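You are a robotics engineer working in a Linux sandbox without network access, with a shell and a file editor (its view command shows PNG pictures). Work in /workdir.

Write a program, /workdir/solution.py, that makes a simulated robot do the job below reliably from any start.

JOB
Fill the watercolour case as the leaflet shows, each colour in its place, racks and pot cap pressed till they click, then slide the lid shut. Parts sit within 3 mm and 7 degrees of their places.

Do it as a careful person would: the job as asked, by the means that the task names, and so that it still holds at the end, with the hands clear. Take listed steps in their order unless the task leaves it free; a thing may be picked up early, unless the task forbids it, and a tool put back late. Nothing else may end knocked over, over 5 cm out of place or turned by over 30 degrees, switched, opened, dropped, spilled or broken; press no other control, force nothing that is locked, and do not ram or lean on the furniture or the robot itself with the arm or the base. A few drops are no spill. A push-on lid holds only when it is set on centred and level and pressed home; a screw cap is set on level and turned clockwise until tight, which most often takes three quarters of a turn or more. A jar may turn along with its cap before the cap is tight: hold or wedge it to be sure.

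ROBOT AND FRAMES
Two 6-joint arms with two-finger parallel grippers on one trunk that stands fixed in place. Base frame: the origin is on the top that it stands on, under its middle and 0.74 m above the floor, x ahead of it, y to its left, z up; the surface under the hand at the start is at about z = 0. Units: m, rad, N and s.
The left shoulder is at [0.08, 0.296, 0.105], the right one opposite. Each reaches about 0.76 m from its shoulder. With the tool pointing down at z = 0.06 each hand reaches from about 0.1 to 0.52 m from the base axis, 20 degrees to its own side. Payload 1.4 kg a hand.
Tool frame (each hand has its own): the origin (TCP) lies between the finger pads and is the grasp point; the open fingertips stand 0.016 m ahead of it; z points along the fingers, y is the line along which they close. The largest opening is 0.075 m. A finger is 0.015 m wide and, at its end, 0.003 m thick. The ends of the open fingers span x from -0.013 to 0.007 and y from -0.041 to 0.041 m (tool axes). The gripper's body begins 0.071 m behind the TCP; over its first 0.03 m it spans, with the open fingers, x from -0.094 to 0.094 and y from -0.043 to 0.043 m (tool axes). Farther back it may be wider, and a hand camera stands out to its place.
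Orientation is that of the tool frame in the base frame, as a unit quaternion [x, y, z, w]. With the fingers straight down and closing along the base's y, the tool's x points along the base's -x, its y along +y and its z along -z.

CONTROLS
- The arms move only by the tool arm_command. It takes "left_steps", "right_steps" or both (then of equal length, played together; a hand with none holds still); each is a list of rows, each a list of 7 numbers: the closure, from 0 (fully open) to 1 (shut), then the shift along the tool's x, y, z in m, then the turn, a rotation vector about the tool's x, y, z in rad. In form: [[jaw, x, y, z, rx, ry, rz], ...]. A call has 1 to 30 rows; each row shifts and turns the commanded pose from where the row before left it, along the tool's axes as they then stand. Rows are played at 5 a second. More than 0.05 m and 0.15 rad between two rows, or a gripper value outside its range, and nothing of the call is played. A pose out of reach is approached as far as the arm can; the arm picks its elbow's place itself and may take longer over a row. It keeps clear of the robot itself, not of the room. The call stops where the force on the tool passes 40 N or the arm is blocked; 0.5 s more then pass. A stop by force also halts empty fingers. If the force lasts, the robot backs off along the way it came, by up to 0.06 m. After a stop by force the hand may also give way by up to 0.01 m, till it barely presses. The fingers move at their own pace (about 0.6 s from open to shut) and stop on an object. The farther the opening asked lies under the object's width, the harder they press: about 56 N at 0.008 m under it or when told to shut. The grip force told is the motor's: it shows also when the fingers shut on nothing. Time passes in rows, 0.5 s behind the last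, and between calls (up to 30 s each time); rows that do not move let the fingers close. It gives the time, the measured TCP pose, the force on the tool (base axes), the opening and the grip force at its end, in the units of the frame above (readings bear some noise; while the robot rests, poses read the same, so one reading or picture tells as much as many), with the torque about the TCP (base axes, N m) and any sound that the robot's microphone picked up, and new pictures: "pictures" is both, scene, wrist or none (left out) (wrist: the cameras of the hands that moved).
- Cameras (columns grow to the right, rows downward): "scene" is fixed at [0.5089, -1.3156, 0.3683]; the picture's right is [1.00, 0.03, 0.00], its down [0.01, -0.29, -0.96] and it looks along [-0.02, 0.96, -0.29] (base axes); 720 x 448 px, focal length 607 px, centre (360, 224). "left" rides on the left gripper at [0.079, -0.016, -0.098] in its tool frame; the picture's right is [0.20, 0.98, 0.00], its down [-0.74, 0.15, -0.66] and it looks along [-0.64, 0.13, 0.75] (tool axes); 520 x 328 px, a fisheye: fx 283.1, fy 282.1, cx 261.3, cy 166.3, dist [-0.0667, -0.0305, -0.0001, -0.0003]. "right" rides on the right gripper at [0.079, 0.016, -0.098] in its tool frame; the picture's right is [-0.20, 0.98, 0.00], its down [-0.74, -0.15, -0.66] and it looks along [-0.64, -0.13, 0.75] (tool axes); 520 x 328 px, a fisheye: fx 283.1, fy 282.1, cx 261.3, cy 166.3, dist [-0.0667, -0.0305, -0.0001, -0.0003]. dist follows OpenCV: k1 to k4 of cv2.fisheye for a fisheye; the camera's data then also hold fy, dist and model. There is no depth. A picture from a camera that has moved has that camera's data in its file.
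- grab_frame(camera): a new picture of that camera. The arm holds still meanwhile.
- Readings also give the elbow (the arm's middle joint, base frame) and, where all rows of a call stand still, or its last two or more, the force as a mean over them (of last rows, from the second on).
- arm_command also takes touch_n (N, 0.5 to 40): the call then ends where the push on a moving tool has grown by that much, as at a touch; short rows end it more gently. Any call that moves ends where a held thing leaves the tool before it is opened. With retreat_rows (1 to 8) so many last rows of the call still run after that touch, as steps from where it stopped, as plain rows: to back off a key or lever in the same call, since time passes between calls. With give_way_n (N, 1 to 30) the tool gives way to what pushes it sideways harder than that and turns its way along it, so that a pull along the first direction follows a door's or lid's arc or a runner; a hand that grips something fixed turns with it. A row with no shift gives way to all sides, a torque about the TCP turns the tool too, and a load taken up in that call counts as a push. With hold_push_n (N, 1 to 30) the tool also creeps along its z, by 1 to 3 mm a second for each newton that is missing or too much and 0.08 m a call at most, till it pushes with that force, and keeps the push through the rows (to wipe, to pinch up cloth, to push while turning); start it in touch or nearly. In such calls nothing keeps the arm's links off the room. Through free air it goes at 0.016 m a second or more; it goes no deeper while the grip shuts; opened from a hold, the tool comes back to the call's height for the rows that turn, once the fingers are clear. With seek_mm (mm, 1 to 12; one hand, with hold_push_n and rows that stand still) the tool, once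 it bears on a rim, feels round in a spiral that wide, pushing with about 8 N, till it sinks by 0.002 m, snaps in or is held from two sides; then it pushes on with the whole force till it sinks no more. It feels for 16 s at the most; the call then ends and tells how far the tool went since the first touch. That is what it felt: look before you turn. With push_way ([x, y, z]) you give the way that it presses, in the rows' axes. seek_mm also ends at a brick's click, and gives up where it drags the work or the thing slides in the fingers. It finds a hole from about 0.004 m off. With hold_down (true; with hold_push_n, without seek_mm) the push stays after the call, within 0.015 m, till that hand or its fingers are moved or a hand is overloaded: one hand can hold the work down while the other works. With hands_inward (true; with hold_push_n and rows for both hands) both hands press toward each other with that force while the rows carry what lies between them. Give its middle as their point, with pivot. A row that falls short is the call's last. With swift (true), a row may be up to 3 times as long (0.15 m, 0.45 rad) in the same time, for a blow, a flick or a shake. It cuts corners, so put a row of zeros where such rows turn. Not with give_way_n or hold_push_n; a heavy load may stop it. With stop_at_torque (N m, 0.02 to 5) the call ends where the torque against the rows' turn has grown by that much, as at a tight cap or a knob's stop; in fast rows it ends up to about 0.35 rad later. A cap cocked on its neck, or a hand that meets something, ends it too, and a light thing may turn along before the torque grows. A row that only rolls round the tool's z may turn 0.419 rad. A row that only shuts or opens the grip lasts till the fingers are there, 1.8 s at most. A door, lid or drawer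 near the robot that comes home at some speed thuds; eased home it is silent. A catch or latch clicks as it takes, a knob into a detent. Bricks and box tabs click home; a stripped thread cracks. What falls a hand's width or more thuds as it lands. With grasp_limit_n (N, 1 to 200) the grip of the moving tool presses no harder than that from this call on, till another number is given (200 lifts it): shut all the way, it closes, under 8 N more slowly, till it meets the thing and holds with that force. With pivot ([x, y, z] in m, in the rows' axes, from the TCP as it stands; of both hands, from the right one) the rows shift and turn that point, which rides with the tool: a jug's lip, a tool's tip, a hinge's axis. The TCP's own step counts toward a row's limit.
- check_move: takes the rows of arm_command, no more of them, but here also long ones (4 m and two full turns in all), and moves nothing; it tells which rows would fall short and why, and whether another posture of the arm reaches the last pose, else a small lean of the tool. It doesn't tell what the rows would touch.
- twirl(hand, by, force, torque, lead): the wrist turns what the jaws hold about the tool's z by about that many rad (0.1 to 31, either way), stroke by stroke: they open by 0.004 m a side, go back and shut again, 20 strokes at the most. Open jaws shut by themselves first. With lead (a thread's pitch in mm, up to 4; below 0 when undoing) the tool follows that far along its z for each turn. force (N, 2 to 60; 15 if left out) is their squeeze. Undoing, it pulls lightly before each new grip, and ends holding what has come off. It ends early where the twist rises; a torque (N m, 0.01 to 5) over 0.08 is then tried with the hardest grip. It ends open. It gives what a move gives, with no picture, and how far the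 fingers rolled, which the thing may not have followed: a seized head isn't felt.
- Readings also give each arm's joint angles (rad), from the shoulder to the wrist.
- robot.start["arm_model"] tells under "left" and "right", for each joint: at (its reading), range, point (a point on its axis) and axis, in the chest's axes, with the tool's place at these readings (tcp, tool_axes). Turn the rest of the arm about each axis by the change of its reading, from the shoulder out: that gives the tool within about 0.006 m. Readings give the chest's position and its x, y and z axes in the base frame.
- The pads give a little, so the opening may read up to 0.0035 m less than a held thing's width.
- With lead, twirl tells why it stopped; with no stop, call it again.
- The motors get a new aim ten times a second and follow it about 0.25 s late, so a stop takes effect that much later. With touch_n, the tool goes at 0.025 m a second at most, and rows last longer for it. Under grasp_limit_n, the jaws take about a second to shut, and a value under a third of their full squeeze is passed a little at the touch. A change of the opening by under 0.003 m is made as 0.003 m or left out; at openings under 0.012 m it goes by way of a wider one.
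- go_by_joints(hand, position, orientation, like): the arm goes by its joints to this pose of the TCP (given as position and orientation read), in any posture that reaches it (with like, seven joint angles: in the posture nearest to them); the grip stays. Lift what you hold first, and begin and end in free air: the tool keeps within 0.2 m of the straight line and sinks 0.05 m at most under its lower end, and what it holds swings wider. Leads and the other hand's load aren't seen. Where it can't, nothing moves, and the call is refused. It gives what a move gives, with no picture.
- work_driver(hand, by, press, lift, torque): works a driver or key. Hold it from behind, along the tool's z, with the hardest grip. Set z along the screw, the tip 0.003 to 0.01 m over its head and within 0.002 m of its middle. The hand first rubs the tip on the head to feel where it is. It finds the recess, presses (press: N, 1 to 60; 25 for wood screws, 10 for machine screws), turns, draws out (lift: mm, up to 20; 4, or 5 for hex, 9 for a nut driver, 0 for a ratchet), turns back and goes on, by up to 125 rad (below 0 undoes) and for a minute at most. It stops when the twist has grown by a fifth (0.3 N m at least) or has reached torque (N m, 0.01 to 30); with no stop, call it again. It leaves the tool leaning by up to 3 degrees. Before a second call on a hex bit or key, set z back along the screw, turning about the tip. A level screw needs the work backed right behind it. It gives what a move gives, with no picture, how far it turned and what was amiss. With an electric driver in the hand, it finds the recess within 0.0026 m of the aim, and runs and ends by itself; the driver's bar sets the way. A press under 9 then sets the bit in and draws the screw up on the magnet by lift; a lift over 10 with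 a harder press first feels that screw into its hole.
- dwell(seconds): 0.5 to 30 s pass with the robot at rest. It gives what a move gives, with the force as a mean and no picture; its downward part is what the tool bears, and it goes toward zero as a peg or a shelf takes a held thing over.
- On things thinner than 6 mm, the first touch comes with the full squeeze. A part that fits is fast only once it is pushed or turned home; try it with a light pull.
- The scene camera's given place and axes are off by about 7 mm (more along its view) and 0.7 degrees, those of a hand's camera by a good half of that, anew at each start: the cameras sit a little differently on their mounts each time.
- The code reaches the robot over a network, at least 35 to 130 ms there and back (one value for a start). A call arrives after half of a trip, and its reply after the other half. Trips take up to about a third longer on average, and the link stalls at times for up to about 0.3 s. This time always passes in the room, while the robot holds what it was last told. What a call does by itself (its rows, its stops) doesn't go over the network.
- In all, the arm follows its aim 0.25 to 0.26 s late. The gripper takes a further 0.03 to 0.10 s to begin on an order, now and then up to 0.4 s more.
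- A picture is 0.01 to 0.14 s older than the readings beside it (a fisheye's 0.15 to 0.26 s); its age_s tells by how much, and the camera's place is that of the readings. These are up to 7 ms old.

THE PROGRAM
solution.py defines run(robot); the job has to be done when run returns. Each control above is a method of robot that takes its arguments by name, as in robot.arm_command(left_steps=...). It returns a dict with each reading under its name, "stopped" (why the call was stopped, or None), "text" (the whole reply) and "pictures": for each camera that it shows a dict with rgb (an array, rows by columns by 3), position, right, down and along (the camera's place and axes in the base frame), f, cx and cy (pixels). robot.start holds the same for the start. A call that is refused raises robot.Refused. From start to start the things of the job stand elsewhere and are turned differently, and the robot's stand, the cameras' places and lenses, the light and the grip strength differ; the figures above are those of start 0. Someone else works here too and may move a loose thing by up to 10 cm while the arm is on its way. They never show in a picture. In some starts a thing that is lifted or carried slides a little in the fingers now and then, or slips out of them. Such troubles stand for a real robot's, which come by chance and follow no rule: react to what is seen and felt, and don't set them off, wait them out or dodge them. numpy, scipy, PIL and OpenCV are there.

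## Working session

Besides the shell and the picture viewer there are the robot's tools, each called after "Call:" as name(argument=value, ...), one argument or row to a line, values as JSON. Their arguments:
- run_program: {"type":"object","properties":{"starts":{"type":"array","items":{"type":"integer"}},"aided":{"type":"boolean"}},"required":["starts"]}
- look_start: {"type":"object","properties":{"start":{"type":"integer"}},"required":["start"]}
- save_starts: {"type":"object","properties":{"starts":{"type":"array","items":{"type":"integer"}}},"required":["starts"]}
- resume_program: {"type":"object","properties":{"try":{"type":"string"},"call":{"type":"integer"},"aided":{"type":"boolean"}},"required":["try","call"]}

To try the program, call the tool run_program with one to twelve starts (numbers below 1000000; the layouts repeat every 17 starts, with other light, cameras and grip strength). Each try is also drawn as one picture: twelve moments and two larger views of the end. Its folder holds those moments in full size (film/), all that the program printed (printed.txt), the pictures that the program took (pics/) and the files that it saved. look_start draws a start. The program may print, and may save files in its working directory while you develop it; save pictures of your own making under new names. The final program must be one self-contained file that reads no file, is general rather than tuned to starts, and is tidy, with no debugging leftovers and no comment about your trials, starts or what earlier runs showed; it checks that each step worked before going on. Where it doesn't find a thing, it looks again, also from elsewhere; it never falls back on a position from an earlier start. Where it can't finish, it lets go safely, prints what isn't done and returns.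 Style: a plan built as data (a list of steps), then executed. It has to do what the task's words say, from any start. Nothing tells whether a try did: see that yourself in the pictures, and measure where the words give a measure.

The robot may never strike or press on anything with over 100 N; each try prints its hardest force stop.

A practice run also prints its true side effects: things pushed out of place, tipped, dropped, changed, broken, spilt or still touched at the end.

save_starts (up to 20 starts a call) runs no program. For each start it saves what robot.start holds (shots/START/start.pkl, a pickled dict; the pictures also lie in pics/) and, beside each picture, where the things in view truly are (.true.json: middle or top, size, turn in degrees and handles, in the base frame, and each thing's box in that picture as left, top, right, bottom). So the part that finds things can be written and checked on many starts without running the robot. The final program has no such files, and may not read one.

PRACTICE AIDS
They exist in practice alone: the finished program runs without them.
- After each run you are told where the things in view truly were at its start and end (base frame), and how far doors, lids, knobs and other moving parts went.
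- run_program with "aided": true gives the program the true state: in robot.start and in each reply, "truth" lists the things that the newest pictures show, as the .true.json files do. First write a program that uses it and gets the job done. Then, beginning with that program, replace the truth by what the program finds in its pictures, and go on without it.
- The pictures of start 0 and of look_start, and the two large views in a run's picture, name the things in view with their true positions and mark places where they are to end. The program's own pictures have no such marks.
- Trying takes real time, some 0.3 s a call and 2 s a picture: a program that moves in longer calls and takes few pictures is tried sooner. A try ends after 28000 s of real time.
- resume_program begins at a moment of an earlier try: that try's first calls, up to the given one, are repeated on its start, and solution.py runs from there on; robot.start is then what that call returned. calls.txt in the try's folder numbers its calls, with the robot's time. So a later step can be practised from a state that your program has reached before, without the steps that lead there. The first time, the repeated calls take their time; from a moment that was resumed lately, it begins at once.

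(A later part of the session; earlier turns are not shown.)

```bash
cd /workdir && grep -n "CAP_KIND *=" -A4 src/f_parts.py src/c_scene.py src/b_vision.py | head -30; grep -n "def cap_wire" -A14 src/b_vision.py; grep -n "^def fit" -A48 src/b_vision.py
```

```text
src/f_parts.py:84:CAP_KIND = Kind("cap", 1, cap_wire, [upright(21.2, 21.2, 9)], rot_z(ALL_ROUND), (ON_SIDE,), (11, 11, 9), mouth=18.5)
src/f_parts.py-85-BRUSH_KIND = Kind("brush", 1, brush_wire, [((-80, -4.5, -4.5), (80, 4.5, 4.5))], rot_x(ALL_ROUND), (), (35, 1, 3), 7.5)
src/f_parts.py-86-LID_KIND = Kind("lid", 1, lid_wire, [upright(*LID), upright(*HANDLE)], rot_z(HALF_TURN), propped=7, weight=1.8)
src/f_parts.py-87-CASE_KIND = Kind("case", 1, case_wire, [upright(CASE_LENGTH, CASE_WIDTH, CASE_HEIGHT)], rot_z([0]), outline=case_outline, warmth=1)
src/f_parts.py-88-BOARD_KIND = Kind("board", 2, board_wire, [upright(*BOARD_SIZE, BOARD_HEIGHT)], rot_z([0]), outline=board_outline, warmth=-1)
296:def cap_wire(eye, up=UP):
297-    return cylinder_wire(*CAP, eye, BLUE, BLUE)
298-
299-
300-BRUSH_RADIUS, BRUSH_BUTT, BRUSH_NECK, BRUSH_FERRULE, BRUSH_TIP = 4.0, -78, 41, 64.5, 79
301-
302-
303-def brush_wire(eye, up=UP):
304-    """The outline of the handle, ferrule and hair; the origin lies on the axis, x runs to the tip."""
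305-    side = BRUSH_RADIUS * unit(np.cross(eye, (1, 0, 0)))
306-    top = BRUSH_RADIUS * unit(eye * (0, 1, 1))
307-    butt, neck, end, tip = np.outer([BRUSH_BUTT + BRUSH_RADIUS, BRUSH_NECK, BRUSH_FERRULE, BRUSH_TIP - 3], (1, 0, 0))
308-    away = BRUSH_RADIUS * unit(np.cross(eye - MM * butt, side))
309-    return np.vstack([edge(butt - side, neck - side, PAINTED), edge(neck + side, butt + side, PAINTED),
310-                      edge(neck + top - 0.5 * side, neck + top + 0.5 * side, PAINTED, 0.7),
402:def fit(view, wire_of, T, spread, reaches=(8, 5, 3, 2), paint=None, blocked=None, hidden=None, start=None):
403-    """The pose near T at which a wire lies on the picture's edges.
404-
405-    spread holds the doubt in T as six deviations or as a covariance, both for a nudge.
406-    """
407-    blocked = view.blocked if blocked is None else blocked
408-    prior = np.diag(1 / np.square(spread)) if np.ndim(spread) == 1 else np.linalg.inv(spread)
409-    now = T if start is None else start
410-    for reach in np.repeat(reaches, 2):
411-        wire = wire_of(apply(inv(now), view.eye), now[2, :3])
412-        points = apply(now, wire[:, :3])
413-        pixels = view.project(points)
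414-        shown = view.sees(pixels, blocked)
415-        if hidden is not None:
416-            shown &= ~hidden(points, view.eye)
417-        if shown.sum() < 6:
418-            return Fit(now, 0.0, 0, np.zeros((6, 6)))
419-        wire, points, pixels = wire[shown], points[shown], pixels[shown]
420-        slopes = np.stack([view.project(points + 1e-5 * e) - pixels for e in np.eye(3)], 2) / 1e-5
421-        tangents = unit(np.einsum("nij,nj->ni", slopes, wire[:, 3:6] @ now[:3, :3].T))
422-        normals = tangents[:, ::-1] * (1, -1)
423-        across = np.einsum("ni,nij->nj", normals, slopes)
424-        J = np.c_[across, np.cross(points - now[:3, 3], across)]
425-        offsets, strengths = edge_strength(view, pixels, normals, wire[:, 6], reach + 1, blocked, paint)
426-        step, rows, moved = np.zeros(6), np.arange(len(J)), between(T, now)
427-        for _ in range(5):
428-            misses = offsets - (J @ step)[:, None]
429-            weights = strengths * np.exp(-0.5 * (misses / (reach / 2.5)) ** 2)
430-            best = weights.argmax(1)
431-            weight = weights[rows, best] / (0.3 + 0.1 * reach) ** 2
432-            info = J.T @ (J * weight[:, None])
433-            step = np.linalg.solve(info + prior, J.T @ (weight * offsets[rows, best]) - prior @ moved)
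434-        now = nudge(now, step)
435-    return Fit(now, float(weights[rows, best].mean()), len(J), info)
436-
437-
```

```bash
cd /workdir && ./build.sh >/dev/null 2>&1; cat > t164.py <<'E'
from dl import *
from lib import *
def mk(e):
    v=View(dict(rgb=cv2.imdecode(e['rgb'],1),f=e['focal'][0],fy=e['focal'][1],cx=e['centre'][0],cy=e['centre'][1],dist=e['dist'],position=e['T'][:3,3],right=e['T'][:3,0],down=e['T'][:3,1],along=e['T'][:3,2]))
    v.balance(e['gain']);v.blocked=np.unpackbits(e['blocked'])[:v.blocked.size].reshape(v.blocked.shape)>0;return v
ims=[];rows=[]
for r,c,e,T in pickle.load(open('caps.pkl','rb')):
    v=mk(e);m=apply(T,CAP_KIND.middle);eye=apply(inv(T),v.eye)
    old=fit(v,lambda e,u:ring(18.5,9,BRIGHT)*(1,1,1,-1,-1,-1,1),T,[.0003]*3+[.005]*3,(2,)).score
    arc=ring(18.5,9,ANY,count=48)[:,:3];toward=unit(eye*(1,1,0));arc=arc[arc@toward<-.6*.0185]
    P=arc[None]+np.arange(0,.02,.001)[:,None,None]*toward
    px=v.project(apply(T,P.reshape(-1,3)).reshape(P.shape));t=sample(v.tone,px).sum(2)/3;t[~v.sees(px)]=np.nan
    prof=np.nanmedian(t,1)
    dark=2*np.log(np.nanmedian(prof[11:])/np.nanmin(prof[1:7]))
    u=v.project(m[None])[0];sc=min(3,60/(283*.021/norm(m-v.eye))*.9);im=canvas(v,sc,.8);x,y=(u*sc).astype(int);im=np.pad(im,((75,75),(75,75),(0,0)));im=im[y:y+150,x:x+150].copy()
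    if im.shape[:2]!=(150,150): continue
    cv2.putText(im,'%.2f %.2f'%(dark,old),(2,13),0,.5,(0,255,255),1);cv2.putText(im,'%s %.2f'%(r[3:],unit(v.eye-m)[2]),(2,145),0,.4,(0,255,255),1);rows.append((np.nan_to_num(dark),im))
sheet([im for o,im in sorted(rows,key=lambda x:x[0])],12)
E
python3 t164.py 2>&1 | tail -3
```

```text
(no output)
```

View /workdir/pics/a.png

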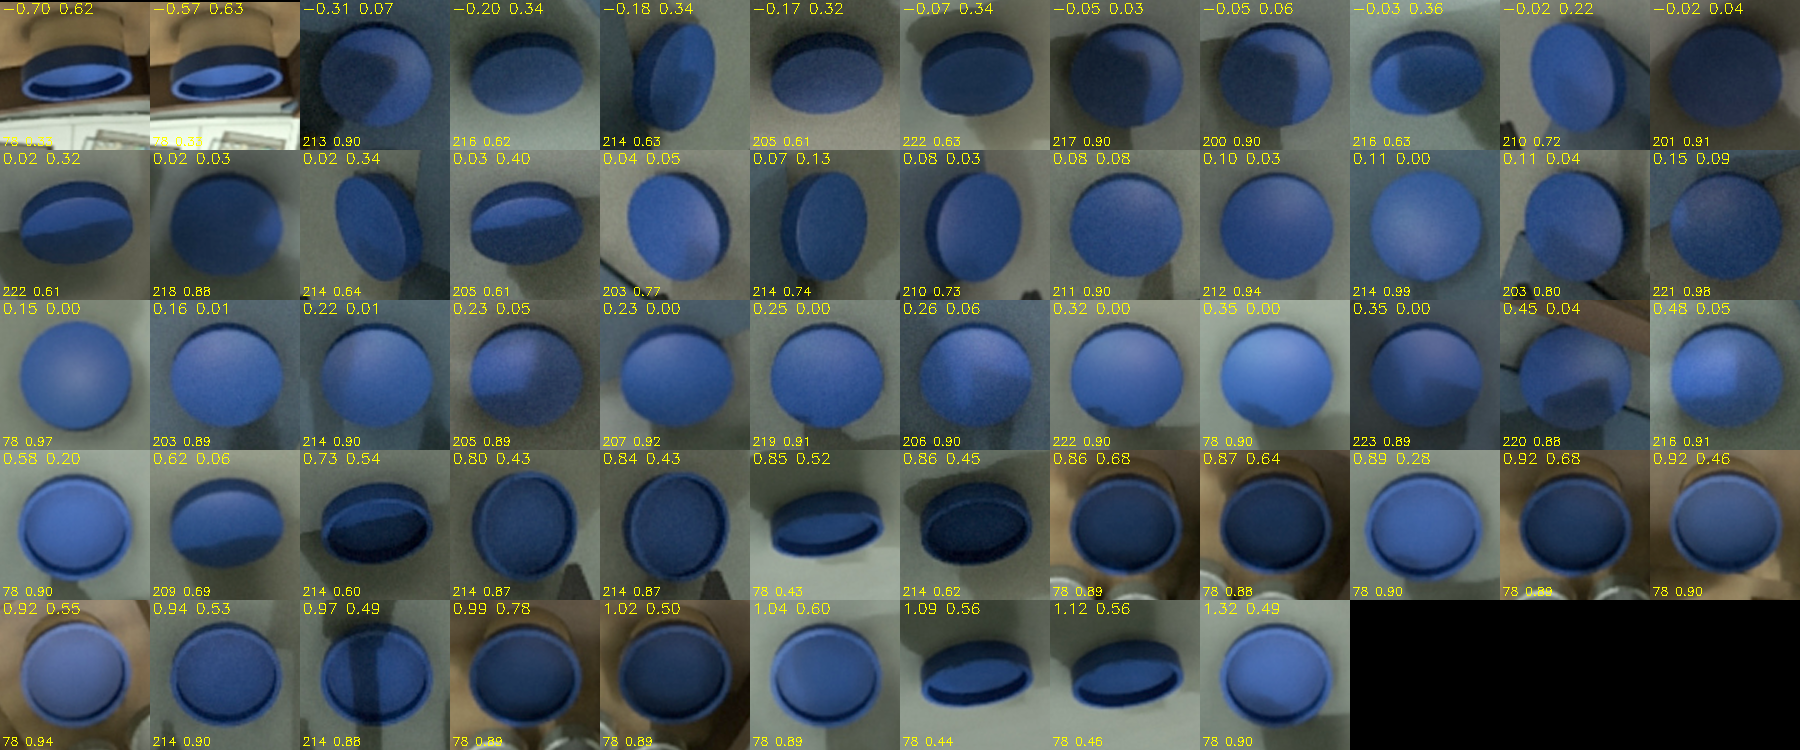

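```bash
cd /workdir && cat > t165.py <<'E'
exec(open('t164.py').read().split('ims=[]')[0])
R=[]
for r,c,e,T in pickle.load(open('caps.pkl','rb')):
    v=mk(e);m=apply(T,CAP_KIND.middle);eye=apply(inv(T),v.eye)
    if unit(v.eye-m)[2]<.6: continue
    mouth=ring(18.5,9,BRIGHT,count=64)*(1,1,1,-1,-1,-1,1)
    old=fit(v,lambda e,u:mouth,T,[.0003]*3+[.005]*3,(2,)).score
    far=mouth[facing(mouth,eye,0.3*norm(unit(eye)[:2]))]
    f=fit(v,lambda e,u:far,T,[.0003]*3+[.005]*3,(2,))
    arc=ring(18.5,9,ANY,count=48)[:,:3];toward=unit(eye*(1,1,0));arc=arc[arc@toward<-.6*.0185]
    P=arc[None]+np.arange(0,.02,.001)[:,None,None]*toward
    px=v.project(apply(T,P.reshape(-1,3)).reshape(P.shape));t=sample(v.tone,px).sum(2)/3;t[~v.sees(px)]=np.nan
    prof=np.nanmedian(t,1)
    dark=2*np.log(np.nanmedian(prof[11:])/np.nanmin(prof[1:7]))
    R.append((dark,old,f.score,f.count,unit(v.eye-m)[2]))
for x in sorted(R): print('%.2f %.2f %.2f %d %.2f'%x,end=' | ')
E
python3 t165.py
```

```text
-0.31 0.07 0.06 30 0.90 | -0.20 0.37 0.73 29 0.62 | -0.18 0.35 0.76 29 0.63 | -0.17 0.35 0.73 28 0.61 | -0.07 0.37 0.74 29 0.63 | -0.05 0.04 0.03 31 0.90 | -0.05 0.06 0.06 31 0.90 | -0.03 0.37 0.62 29 0.63 | -0.02 0.29 0.63 29 0.72 | -0.02 0.03 0.02 31 0.91 | 0.02 0.34 0.66 28 0.61 | 0.02 0.03 0.02 30 0.88 | 0.02 0.37 0.75 29 0.64 | 0.03 0.42 0.64 29 0.61 | 0.04 0.04 0.62 29 0.77 | 0.07 0.14 0.77 28 0.74 | 0.08 0.17 0.09 29 0.73 | 0.08 0.08 0.05 30 0.90 | 0.10 0.03 0.03 32 0.94 | 0.11 0.00 0.00 42 0.99 | 0.11 0.04 0.05 30 0.80 | 0.15 0.09 0.09 32 0.98 | 0.15 0.00 0.00 34 0.97 | 0.16 0.01 0.00 31 0.89 | 0.22 0.01 0.01 31 0.90 | 0.23 0.05 0.08 31 0.89 | 0.23 0.00 0.00 30 0.92 | 0.25 0.00 0.00 31 0.91 | 0.26 0.06 0.06 31 0.90 | 0.32 0.00 0.00 31 0.90 | 0.35 0.00 0.00 31 0.90 | 0.35 0.00 0.01 31 0.89 | 0.45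 0.04 0.07 34 0.88 | 0.48 0.04 0.09 31 0.91 | 0.58 0.21 0.90 30 0.90 | 0.62 0.05 0.47 29 0.69 | 0.73 0.54 0.83 29 0.60 | 0.80 0.45 0.81 29 0.87 | 0.84 0.43 0.85 27 0.87 | 0.86 0.47 0.84 29 0.62 | 0.86 0.78 0.95 30 0.89 | 0.87 0.77 0.94 31 0.88 | 0.89 0.28 0.64 31 0.90 | 0.92 0.76 0.94 30 0.89 | 0.92 0.46 0.81 29 0.90 | 0.92 0.55 0.92 30 0.94 | 0.94 0.54 0.92 31 0.90 | 0.97 0.59 0.91 30 0.88 | 0.99 0.79 0.92 31 0.89 | 1.02 0.50 0.83 31 0.89 | 1.04 0.70 0.92 30 0.89 | 1.32 0.49 0.91 31 0.90 | 
```

```bash
cd /workdir && cat > t165.py <<'E'
exec(open('t164.py').read().split('ims=[]')[0])
R=[]
for r,c,e,T in pickle.load(open('caps.pkl','rb')):
    v=mk(e);m=apply(T,CAP_KIND.middle);eye=apply(inv(T),v.eye)
    if unit(v.eye-m)[2]<.6: continue
    mouth=ring(18.5,9,BRIGHT,count=64)*(1,1,1,-1,-1,-1,1)
    far=facing(mouth,eye,0.3*norm(unit(eye)[:2]))
    s=[fit(v,lambda e,u:w[far],T,[.0003]*3+[.005]*3,(2,)).score for w in (mouth,ring(18.5,1.5,BRIGHT,count=64),ring(18.5,3,BRIGHT,count=64))]
    arc=ring(18.5,9,ANY,count=48)[:,:3];toward=unit(eye*(1,1,0));arc=arc[arc@toward<-.6*.0185]
    P=arc[None]+np.arange(0,.02,.001)[:,None,None]*toward
    px=v.project(apply(T,P.reshape(-1,3)).reshape(P.shape));t=sample(v.tone,px).sum(2)/3;t[~v.sees(px)]=np.nan
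    prof=np.nanmedian(t,1)
    dark=2*np.log(np.nanmedian(prof[11:])/np.nanmin(prof[1:7]))
    R.append((dark,*s))
for x in sorted(R): print('%.2f: %.2f %.2f %.2f'%x,end=' | ')
E
python3 t165.py
```

```text
-0.31: 0.06 0.05 0.07 | -0.20: 0.73 0.00 0.00 | -0.18: 0.76 0.02 0.02 | -0.17: 0.73 0.02 0.00 | -0.07: 0.74 0.00 0.01 | -0.05: 0.03 0.02 0.02 | -0.05: 0.06 0.05 0.06 | -0.03: 0.62 0.08 0.01 | -0.02: 0.63 0.03 0.02 | -0.02: 0.02 0.01 0.01 | 0.02: 0.66 0.07 0.03 | 0.02: 0.02 0.00 0.00 | 0.02: 0.75 0.08 0.05 | 0.03: 0.64 0.09 0.10 | 0.04: 0.62 0.10 0.10 | 0.07: 0.77 0.10 0.06 | 0.08: 0.09 0.04 0.04 | 0.08: 0.05 0.06 0.10 | 0.10: 0.03 0.04 0.04 | 0.11: 0.00 0.10 0.10 | 0.11: 0.05 0.06 0.06 | 0.15: 0.09 0.14 0.13 | 0.15: 0.00 0.03 0.04 | 0.16: 0.00 0.11 0.10 | 0.22: 0.01 0.06 0.08 | 0.23: 0.08 0.08 0.10 | 0.23: 0.00 0.09 0.08 | 0.25: 0.00 0.13 0.11 | 0.26: 0.06 0.18 0.16 | 0.32: 0.00 0.15 0.19 | 0.35: 0.00 0.17 0.17 | 0.35: 0.01 0.11 0.10 | 0.45: 0.07 0.03 0.03 | 0.48: 0.09 0.13 0.10 | 0.58: 0.90 0.25 0.24 | 0.62: 0.47 0.23 0.23 | 0.73: 0.83 0.12 0.76 | 0.80: 0.81 0.86 0.88 | 0.84: 0.85 0.17 0.19 | 0.86: 0.84 0.28 0.74 | 0.86: 0.95 0.60 0.61 | 0.87: 0.94 0.58 0.59 | 0.89: 0.64 0.31 0.31 | 0.92: 0.94 0.72 0.74 | 0.92: 0.81 0.78 0.79 | 0.92: 0.92 0.81 0.80 | 0.94: 0.92 0.88 0.91 | 0.97: 0.91 0.80 0.83 | 0.99: 0.92 0.58 0.60 | 1.02: 0.83 0.58 0.59 | 1.04: 0.92 0.92 0.94 | 1.32: 0.91 0.15 0.93 | 
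```

```bash
cd /workdir && cat > /tmp/e.py <<'E'
from ed import *
cut('src/k_handler.py','def way_up(view','class Handler:','''def openness(view, kind, T, hidden):
    """From 0 to 1, how much the upper end of an upright hollow part looks open; None if too little of it shows."""
    mouth, shade = ring(kind.mouth, 2 * kind.half[2] / MM, BRIGHT, count=64) * (1, 1, 1, -1, -1, -1, 1), 1
    if kind is CAP_KIND:    # in a shallow mouth only the far wall shows, darker than the floor
        toward = unit(apply(inv(T), view.eye) * (1, 1, 0))
        mouth = mouth[mouth[:, :3] @ toward < -0.4 * MM * kind.mouth]
        inward = apply(T, mouth[:, :3]) + MM * np.arange(20)[:, None, None] * (T[:3, :3] @ toward)
        tones = np.median(sample(view.tone, view.project(inward)).sum(2), 1)
        shade = ramp(np.median(tones[11:]) / tones[1:7].min(), 1, 1.5)
    found = fit(view, lambda eye, up: mouth, T, [0.0003] * 3 + [0.005] * 3, (2,), hidden=hidden)
    return shade * found.score if found.count > 0.75 * len(mouth) else None


def way_up(view, kind, T, hidden):
    """The pose of a hollow part that stands on one end, overturned if a picture shows that it is the other end."""
    seen = openness(view, kind, T if T[2, 2] > 0 else T @ kind.overturn, hidden)
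    open_above = (T[2, 2] > 0) != (kind is CAP_KIND)
    note("  mouth", seen, open_above)
    return T @ kind.overturn if seen is not None and (seen < 0.33 if open_above else seen > 0.55) else T


''')
E
python3 /tmp/e.py; sed -n 15,45p src/k_handler.py; ./build.sh; cat > t165.py <<'E'
exec(open('t164.py').read().split('ims=[]')[0])
R=[]
for r,c,e,T in pickle.load(open('caps.pkl','rb')):
    v=mk(e);m=apply(T,CAP_KIND.middle)
    if unit(v.eye-m)[2]<.6: continue
    R.append(openness(v,CAP_KIND,T,None))
print(np.round(sorted(x for x in R if x is not None),2),R.count(None))
E
python3 t165.py
```

```text
    found = fit(view, wire, T, doubt + noise, reaches, paint_at(view, kind, T), **options)
    found.T = nudge(T, doubt @ np.linalg.solve(doubt + noise, between(T, found.T)))
    return found


def openness(view, kind, T, hidden):
    """From 0 to 1, how much the upper end of an upright hollow part looks open; None if too little of it shows."""
    mouth, shade = ring(kind.mouth, 2 * kind.half[2] / MM, BRIGHT, count=64) * (1, 1, 1, -1, -1, -1, 1), 1
    if kind is CAP_KIND:    # in a shallow mouth only the far wall shows, darker than the floor
        toward = unit(apply(inv(T), view.eye) * (1, 1, 0))
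        mouth = mouth[mouth[:, :3] @ toward < -0.4 * MM * kind.mouth]
        inward = apply(T, mouth[:, :3]) + MM * np.arange(20)[:, None, None] * (T[:3, :3] @ toward)
        tones = np.median(sample(view.tone, view.project(inward)).sum(2), 1)
        shade = ramp(np.median(tones[11:]) / tones[1:7].min(), 1, 1.5)
    found = fit(view, lambda eye, up: mouth, T, [0.0003] * 3 + [0.005] * 3, (2,), hidden=hidden)
    return shade * found.score if found.count > 0.75 * len(mouth) else None


def way_up(view, kind, T, hidden):
    """The pose of a hollow part that stands on one end, overturned if a picture shows that it is the other end."""
    seen = openness(view, kind, T if T[2, 2] > 0 else T @ kind.overturn, hidden)
    open_above = (T[2, 2] > 0) != (kind is CAP_KIND)
    note("  mouth", seen, open_above)
    return T @ kind.overturn if seen is not None and (seen < 0.33 if open_above else seen > 0.55) else T


class Handler:
    """Finds, takes, puts down and drags things, with one arm at a time while the other is parked."""

    def __init__(self, robot):
        self.robot, self.arms = robot, [Arm(robot, "left"), Arm(robot, "right")]
[0.   0.   0.   0.   0.   0.   0.   0.   0.   0.   0.   0.   0.   0.   0.   0.   0.   0.   0.   0.   0.   0.   0.   0.02 0.02 0.02 0.02 0.02 0.03 0.03 0.04 0.04 0.05
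 0.06 0.39 0.65 0.7  0.73 0.78 0.78 0.8  0.81 0.82 0.82 0.92 0.94 0.94 0.94 0.94 0.95 0.96 0.96] 0
```

```bash
cd /workdir && cp -r src bak/17_src && ./build.sh dev.py x20.py && python3 -c "import solution"
```

```text
(no output)
```

Call:
run_program(
  starts=[224,225,226,227],
)

```text
start 224: the program ran to its end; ended at 2405 s after 1331 calls; force stops 0; side effects: none; picture: runs/076_start224/film.png
truly, at the start (base frame, m): watercolour case middle [0.377, -0.387, 0.026], turned 80.0 degrees; paint pan middle [0.122, -0.066, 0.013], turned -157.0 degrees; paint pan middle [0.231, 0.055, 0.013], turned 62.0 degrees; paint pan middle [0.156, -0.324, 0.007], turned -60.0 degrees; paint pan middle [0.357, 0.009, 0.011], turned 31.0 degrees; paint pan middle [0.023, -0.109, 0.011], turned -95.0 degrees; paint pan middle [0.34, -0.156, 0.013], turned 108.0 degrees; paint pan middle [0.156, -0.245, 0.012], turned 139.0 degrees; paint pan middle [0.111, -0.003, 0.007], turned -48.0 degrees; paint pan middle [0.192, -0.273, 0.013], turned 91.0 degrees; paint pan middle [0.385, -0.114, 0.013], turned -3.0 degrees; mixing well middle [0.575, -0.668, 0.009], turned -138.0 degrees; mixing well middle [0.558, -0.551, 0.015], turned -45.0 degrees; rinsing pot middle [0.466, -0.706, 0.012], turned 101.0 degrees; travel brush middle [0.629, -0.543, 0.018], turned -45.0 degrees; sliding lid middle [0.773, -0.526, 0.023], turned -52.0 degrees
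truly, at the end (base frame, m): watercolour case middle [0.433, -0.679, 0.026], turned 134.0 degrees; paint pan middle [0.477, -0.762, 0.021], turned -46.0 degrees; paint pan middle [0.46, -0.744, 0.021], turned -46.0 degrees; paint pan middle [0.443, -0.727, 0.021], turned -46.0 degrees; paint pan middle [0.427, -0.71, 0.021], turned -46.0 degrees; paint pan middle [0.41, -0.692, 0.021], turned -46.0 degrees; paint pan middle [0.514, -0.725, 0.021], turned 134.0 degrees; paint pan middle [0.497, -0.707, 0.021], turned 134.0 degrees; paint pan middle [0.481, -0.69, 0.021], turned 134.0 degrees; paint pan middle [0.464, -0.673, 0.021], turned 134.0 degrees; paint pan middle [0.448, -0.656, 0.021], turned -46.0 degrees; mixing well middle [0.383, -0.584, 0.021], turned -157.0 degrees; mixing well middle [0.41, -0.611, 0.021], turned 87.0 degrees; rinsing pot middle [0.355, -0.638, 0.024], turned -167.0 degrees; travel brush middle [0.457, -0.704, 0.031], turned 134.0 degrees; sliding lid middle [0.43, -0.676, 0.053], turned -46.0 degrees
teal pan: the pan is not where it was
teal pan: the pan is not where it was
teal pan: the pan is not where it was
teal pan: the pan is not where it was
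teal pan: the pan is not where it was
teal pan: the pan is not where it was
outer well: the well is not where it was
LEFT [] calls 1331 clock 2405.0 real 1459

start 225: the program ran to its end; ended at 1773 s after 985 calls; force stops 0; side effects: none; picture: runs/076_start225/film.png
truly, at the start (base frame, m): watercolour case middle [0.37, -0.366, 0.026], turned -62.0 degrees; paint pan middle [0.113, -0.042, 0.013], turned -13.0 degrees; paint pan middle [0.268, 0.104, 0.012], turned 152.0 degrees; paint pan middle [0.049, -0.103, 0.013], turned -104.0 degrees; paint pan middle [0.18, 0.004, 0.013], turned 41.0 degrees; paint pan middle [0.176, -0.262, 0.011], turned -175.0 degrees; paint pan middle [0.224, 0.066, 0.013], turned -121.0 degrees; paint pan middle [0.107, -0.115, 0.013], turned -57.0 degrees; paint pan middle [0.199, -0.103, 0.013], turned 35.0 degrees; paint pan middle [0.146, -0.071, 0.013], turned -72.0 degrees; paint pan middle [0.235, -0.134, 0.013], turned -174.0 degrees; mixing well middle [0.54, -0.551, 0.015], turned 135.0 degrees; mixing well middle [0.608, -0.612, 0.015], turned 54.0 degrees; rinsing pot middle [0.51, -0.763, 0.012], turned 55.0 degrees; travel brush middle [0.638, -0.549, 0.018], turned -44.0 degrees; sliding lid middle [0.715, -0.47, 0.025], turned -44.0 degrees
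truly, at the end (base frame, m): watercolour case middle [0.419, -0.707, 0.026], turned 129.0 degrees; paint pan middle [0.456, -0.793, 0.021], turned 129.0 degrees; paint pan middle [0.44, -0.775, 0.021], turned 129.0 degrees; paint pan middle [0.425, -0.756, 0.021], turned 129.0 degrees; paint pan middle [0.41, -0.737, 0.021], turned 129.0 degrees; paint pan middle [0.395, -0.718, 0.021], turned -51.0 degrees; paint pan middle [0.496, -0.76, 0.021], turned -51.0 degrees; paint pan middle [0.481, -0.741, 0.021], turned -51.0 degrees; paint pan middle [0.466, -0.723, 0.021], turned 130.0 degrees; paint pan middle [0.45, -0.704, 0.021], turned -51.0 degrees; paint pan middle [0.435, -0.685, 0.021], turned -51.0 degrees; mixing well middle [0.402, -0.638, 0.021], turned -18.0 degrees; mixing well middle [0.378, -0.608, 0.021], turned -148.0 degrees; rinsing pot middle [0.345, -0.66, 0.024], turned 128.0 degrees; travel brush middle [0.445, -0.738, 0.031], turned 129.0 degrees; sliding lid middle [0.416, -0.704, 0.053], turned -51.0 degrees
LEFT [] calls 985 clock 1773.0 real 1107

start 226: the program ran to its end; ended at 3312 s after 1854 calls; force stops 0; side effects: none; picture: runs/076_start226/film.png
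truly, at the start (base frame, m): watercolour case middle [0.364, -0.369, 0.026], turned 24.0 degrees; paint pan middle [0.146, -0.105, 0.013], turned 72.0 degrees; paint pan middle [0.327, -0.131, 0.013], turned -11.0 degrees; paint pan middle [0.204, -0.167, 0.013], turned -70.0 degrees; paint pan middle [0.134, -0.03, 0.013], turned -45.0 degrees; paint pan middle [0.148, -0.224, 0.012], turned 137.0 degrees; paint pan middle [0.284, -0.054, 0.013], turned 167.0 degrees; paint pan middle [0.1, -0.176, 0.012], turned 138.0 degrees; paint pan middle [0.17, -0.067, 0.013], turned -45.0 degrees; paint pan middle [0.147, -0.334, 0.007], turned 7.0 degrees; paint pan middle [0.398, -0.053, 0.013], turned -90.0 degrees; mixing well middle [0.504, -0.503, 0.015], turned -45.0 degrees; mixing well middle [0.66, -0.642, 0.015], turned 73.0 degrees; rinsing pot middle [0.538, -0.623, 0.016], turned 24.0 degrees; travel brush middle [0.621, -0.54, 0.018], turned -45.0 degrees; sliding lid middle [0.698, -0.462, 0.025], turned -45.0 degrees
truly, at the end (base frame, m): watercolour case middle [0.441, -0.682, 0.026], turned 135.0 degrees; paint pan middle [0.485, -0.765, 0.021], turned 134.0 degrees; paint pan middle [0.468, -0.748, 0.021], turned 134.0 degrees; paint pan middle [0.452, -0.73, 0.021], turned -46.0 degrees; paint pan middle [0.435, -0.713, 0.021], turned 134.0 degrees; paint pan middle [0.419, -0.695, 0.021], turned -46.0 degrees; paint pan middle [0.523, -0.728, 0.021], turned -45.0 degrees; paint pan middle [0.506, -0.711, 0.021], turned 135.0 degrees; paint pan middle [0.489, -0.694, 0.021], turned -45.0 degrees; paint pan middle [0.473, -0.677, 0.021], turned -45.0 degrees; paint pan middle [0.455, -0.66, 0.021], turned -45.0 degrees; mixing well middle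 [0.418, -0.615, 0.021], turned 58.0 degrees; mixing well middle [0.391, -0.588, 0.021], turned -4.0 degrees; rinsing pot middle [0.363, -0.642, 0.024], turned 92.0 degrees; travel brush middle [0.47, -0.711, 0.031], turned 134.0 degrees; sliding lid middle [0.439, -0.679, 0.053], turned -45.0 degrees
purple pan: the pan is not where it was
purple pan: the pan is not where it was
brown pan: the pan is not where it was
brown pan: the brown pan was not found
brown pan: the brown pan was not found
brown pan: the case is not where it was
LEFT [] calls 1854 clock 3311.6 real 2043

start 227: the program ran to its end; ended at 2637 s after 1558 calls; force stops 0; side effects: none; picture: runs/076_start227/film.png
truly, at the start (base frame, m): watercolour case middle [0.45, -0.28, 0.026], turned -175.0 degrees; paint pan middle [0.131, -0.342, 0.007], turned -170.0 degrees; paint pan middle [0.197, 0.037, 0.013], turned -148.0 degrees; paint pan middle [0.269, -0.216, 0.013], turned -97.0 degrees; paint pan middle [0.124, -0.006, 0.013], turned -175.0 degrees; paint pan middle [0.028, -0.093, 0.012], turned -78.0 degrees; paint pan middle [0.414, -0.049, 0.013], turned -2.0 degrees; paint pan middle [0.187, -0.115, 0.013], turned -118.0 degrees; paint pan middle [0.374, 0.011, 0.007], turned -142.0 degrees; paint pan middle [0.121, -0.135, 0.013], turned 62.0 degrees; paint pan middle [0.302, -0.144, 0.013], turned 115.0 degrees; mixing well middle [0.408, -0.587, 0.009], turned 26.0 degrees; mixing well middle [0.591, -0.576, 0.015], turned -85.0 degrees; rinsing pot middle [0.523, -0.612, 0.016], turned 175.0 degrees; travel brush middle [0.621, -0.54, 0.018], turned -45.0 degrees; sliding lid middle [0.698, -0.462, 0.025], turned -45.0 degrees
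truly, at the end (base frame, m): watercolour case middle [0.419, -0.679, 0.026], turned 131.0 degrees; paint pan middle [0.458, -0.765, 0.021], turned 130.0 degrees; paint pan middle [0.442, -0.747, 0.021], turned 130.0 degrees; paint pan middle [0.426, -0.729, 0.021], turned 130.0 degrees; paint pan middle [0.411, -0.71, 0.021], turned -50.0 degrees; paint pan middle [0.395, -0.691, 0.021], turned 130.0 degrees; paint pan middle [0.498, -0.731, 0.021], turned -49.0 degrees; paint pan middle [0.482, -0.713, 0.021], turned 130.0 degrees; paint pan middle [0.466, -0.695, 0.021], turned 130.0 degrees; paint pan middle [0.45, -0.676, 0.021], turned -50.0 degrees; paint pan middle [0.435, -0.658, 0.021], turned -50.0 degrees; mixing well middle [0.4, -0.611, 0.021], turned 21.0 degrees; mixing well middle [0.375, -0.582, 0.021], turned -119.0 degrees; rinsing pot middle [0.343, -0.634, 0.024], turned -87.0 degrees; travel brush middle [0.446, -0.711, 0.031], turned 131.0 degrees; sliding lid middle [0.417, -0.676, 0.053], turned -49.0 degrees
orange pan: the orange pan would not go in
orange pan: the orange pan would not go in
orange pan: the orange pan would not go in
red pan: the pan is not where it was
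pink pan: the pink pan would not go in
purple pan: the pan is not where it was
purple pan: the purple pan would not go in
pot cap: the cap is not where it was
pot cap: the cap is not where it was
LEFT [] calls 1558 clock 2636.8 real 1648
```

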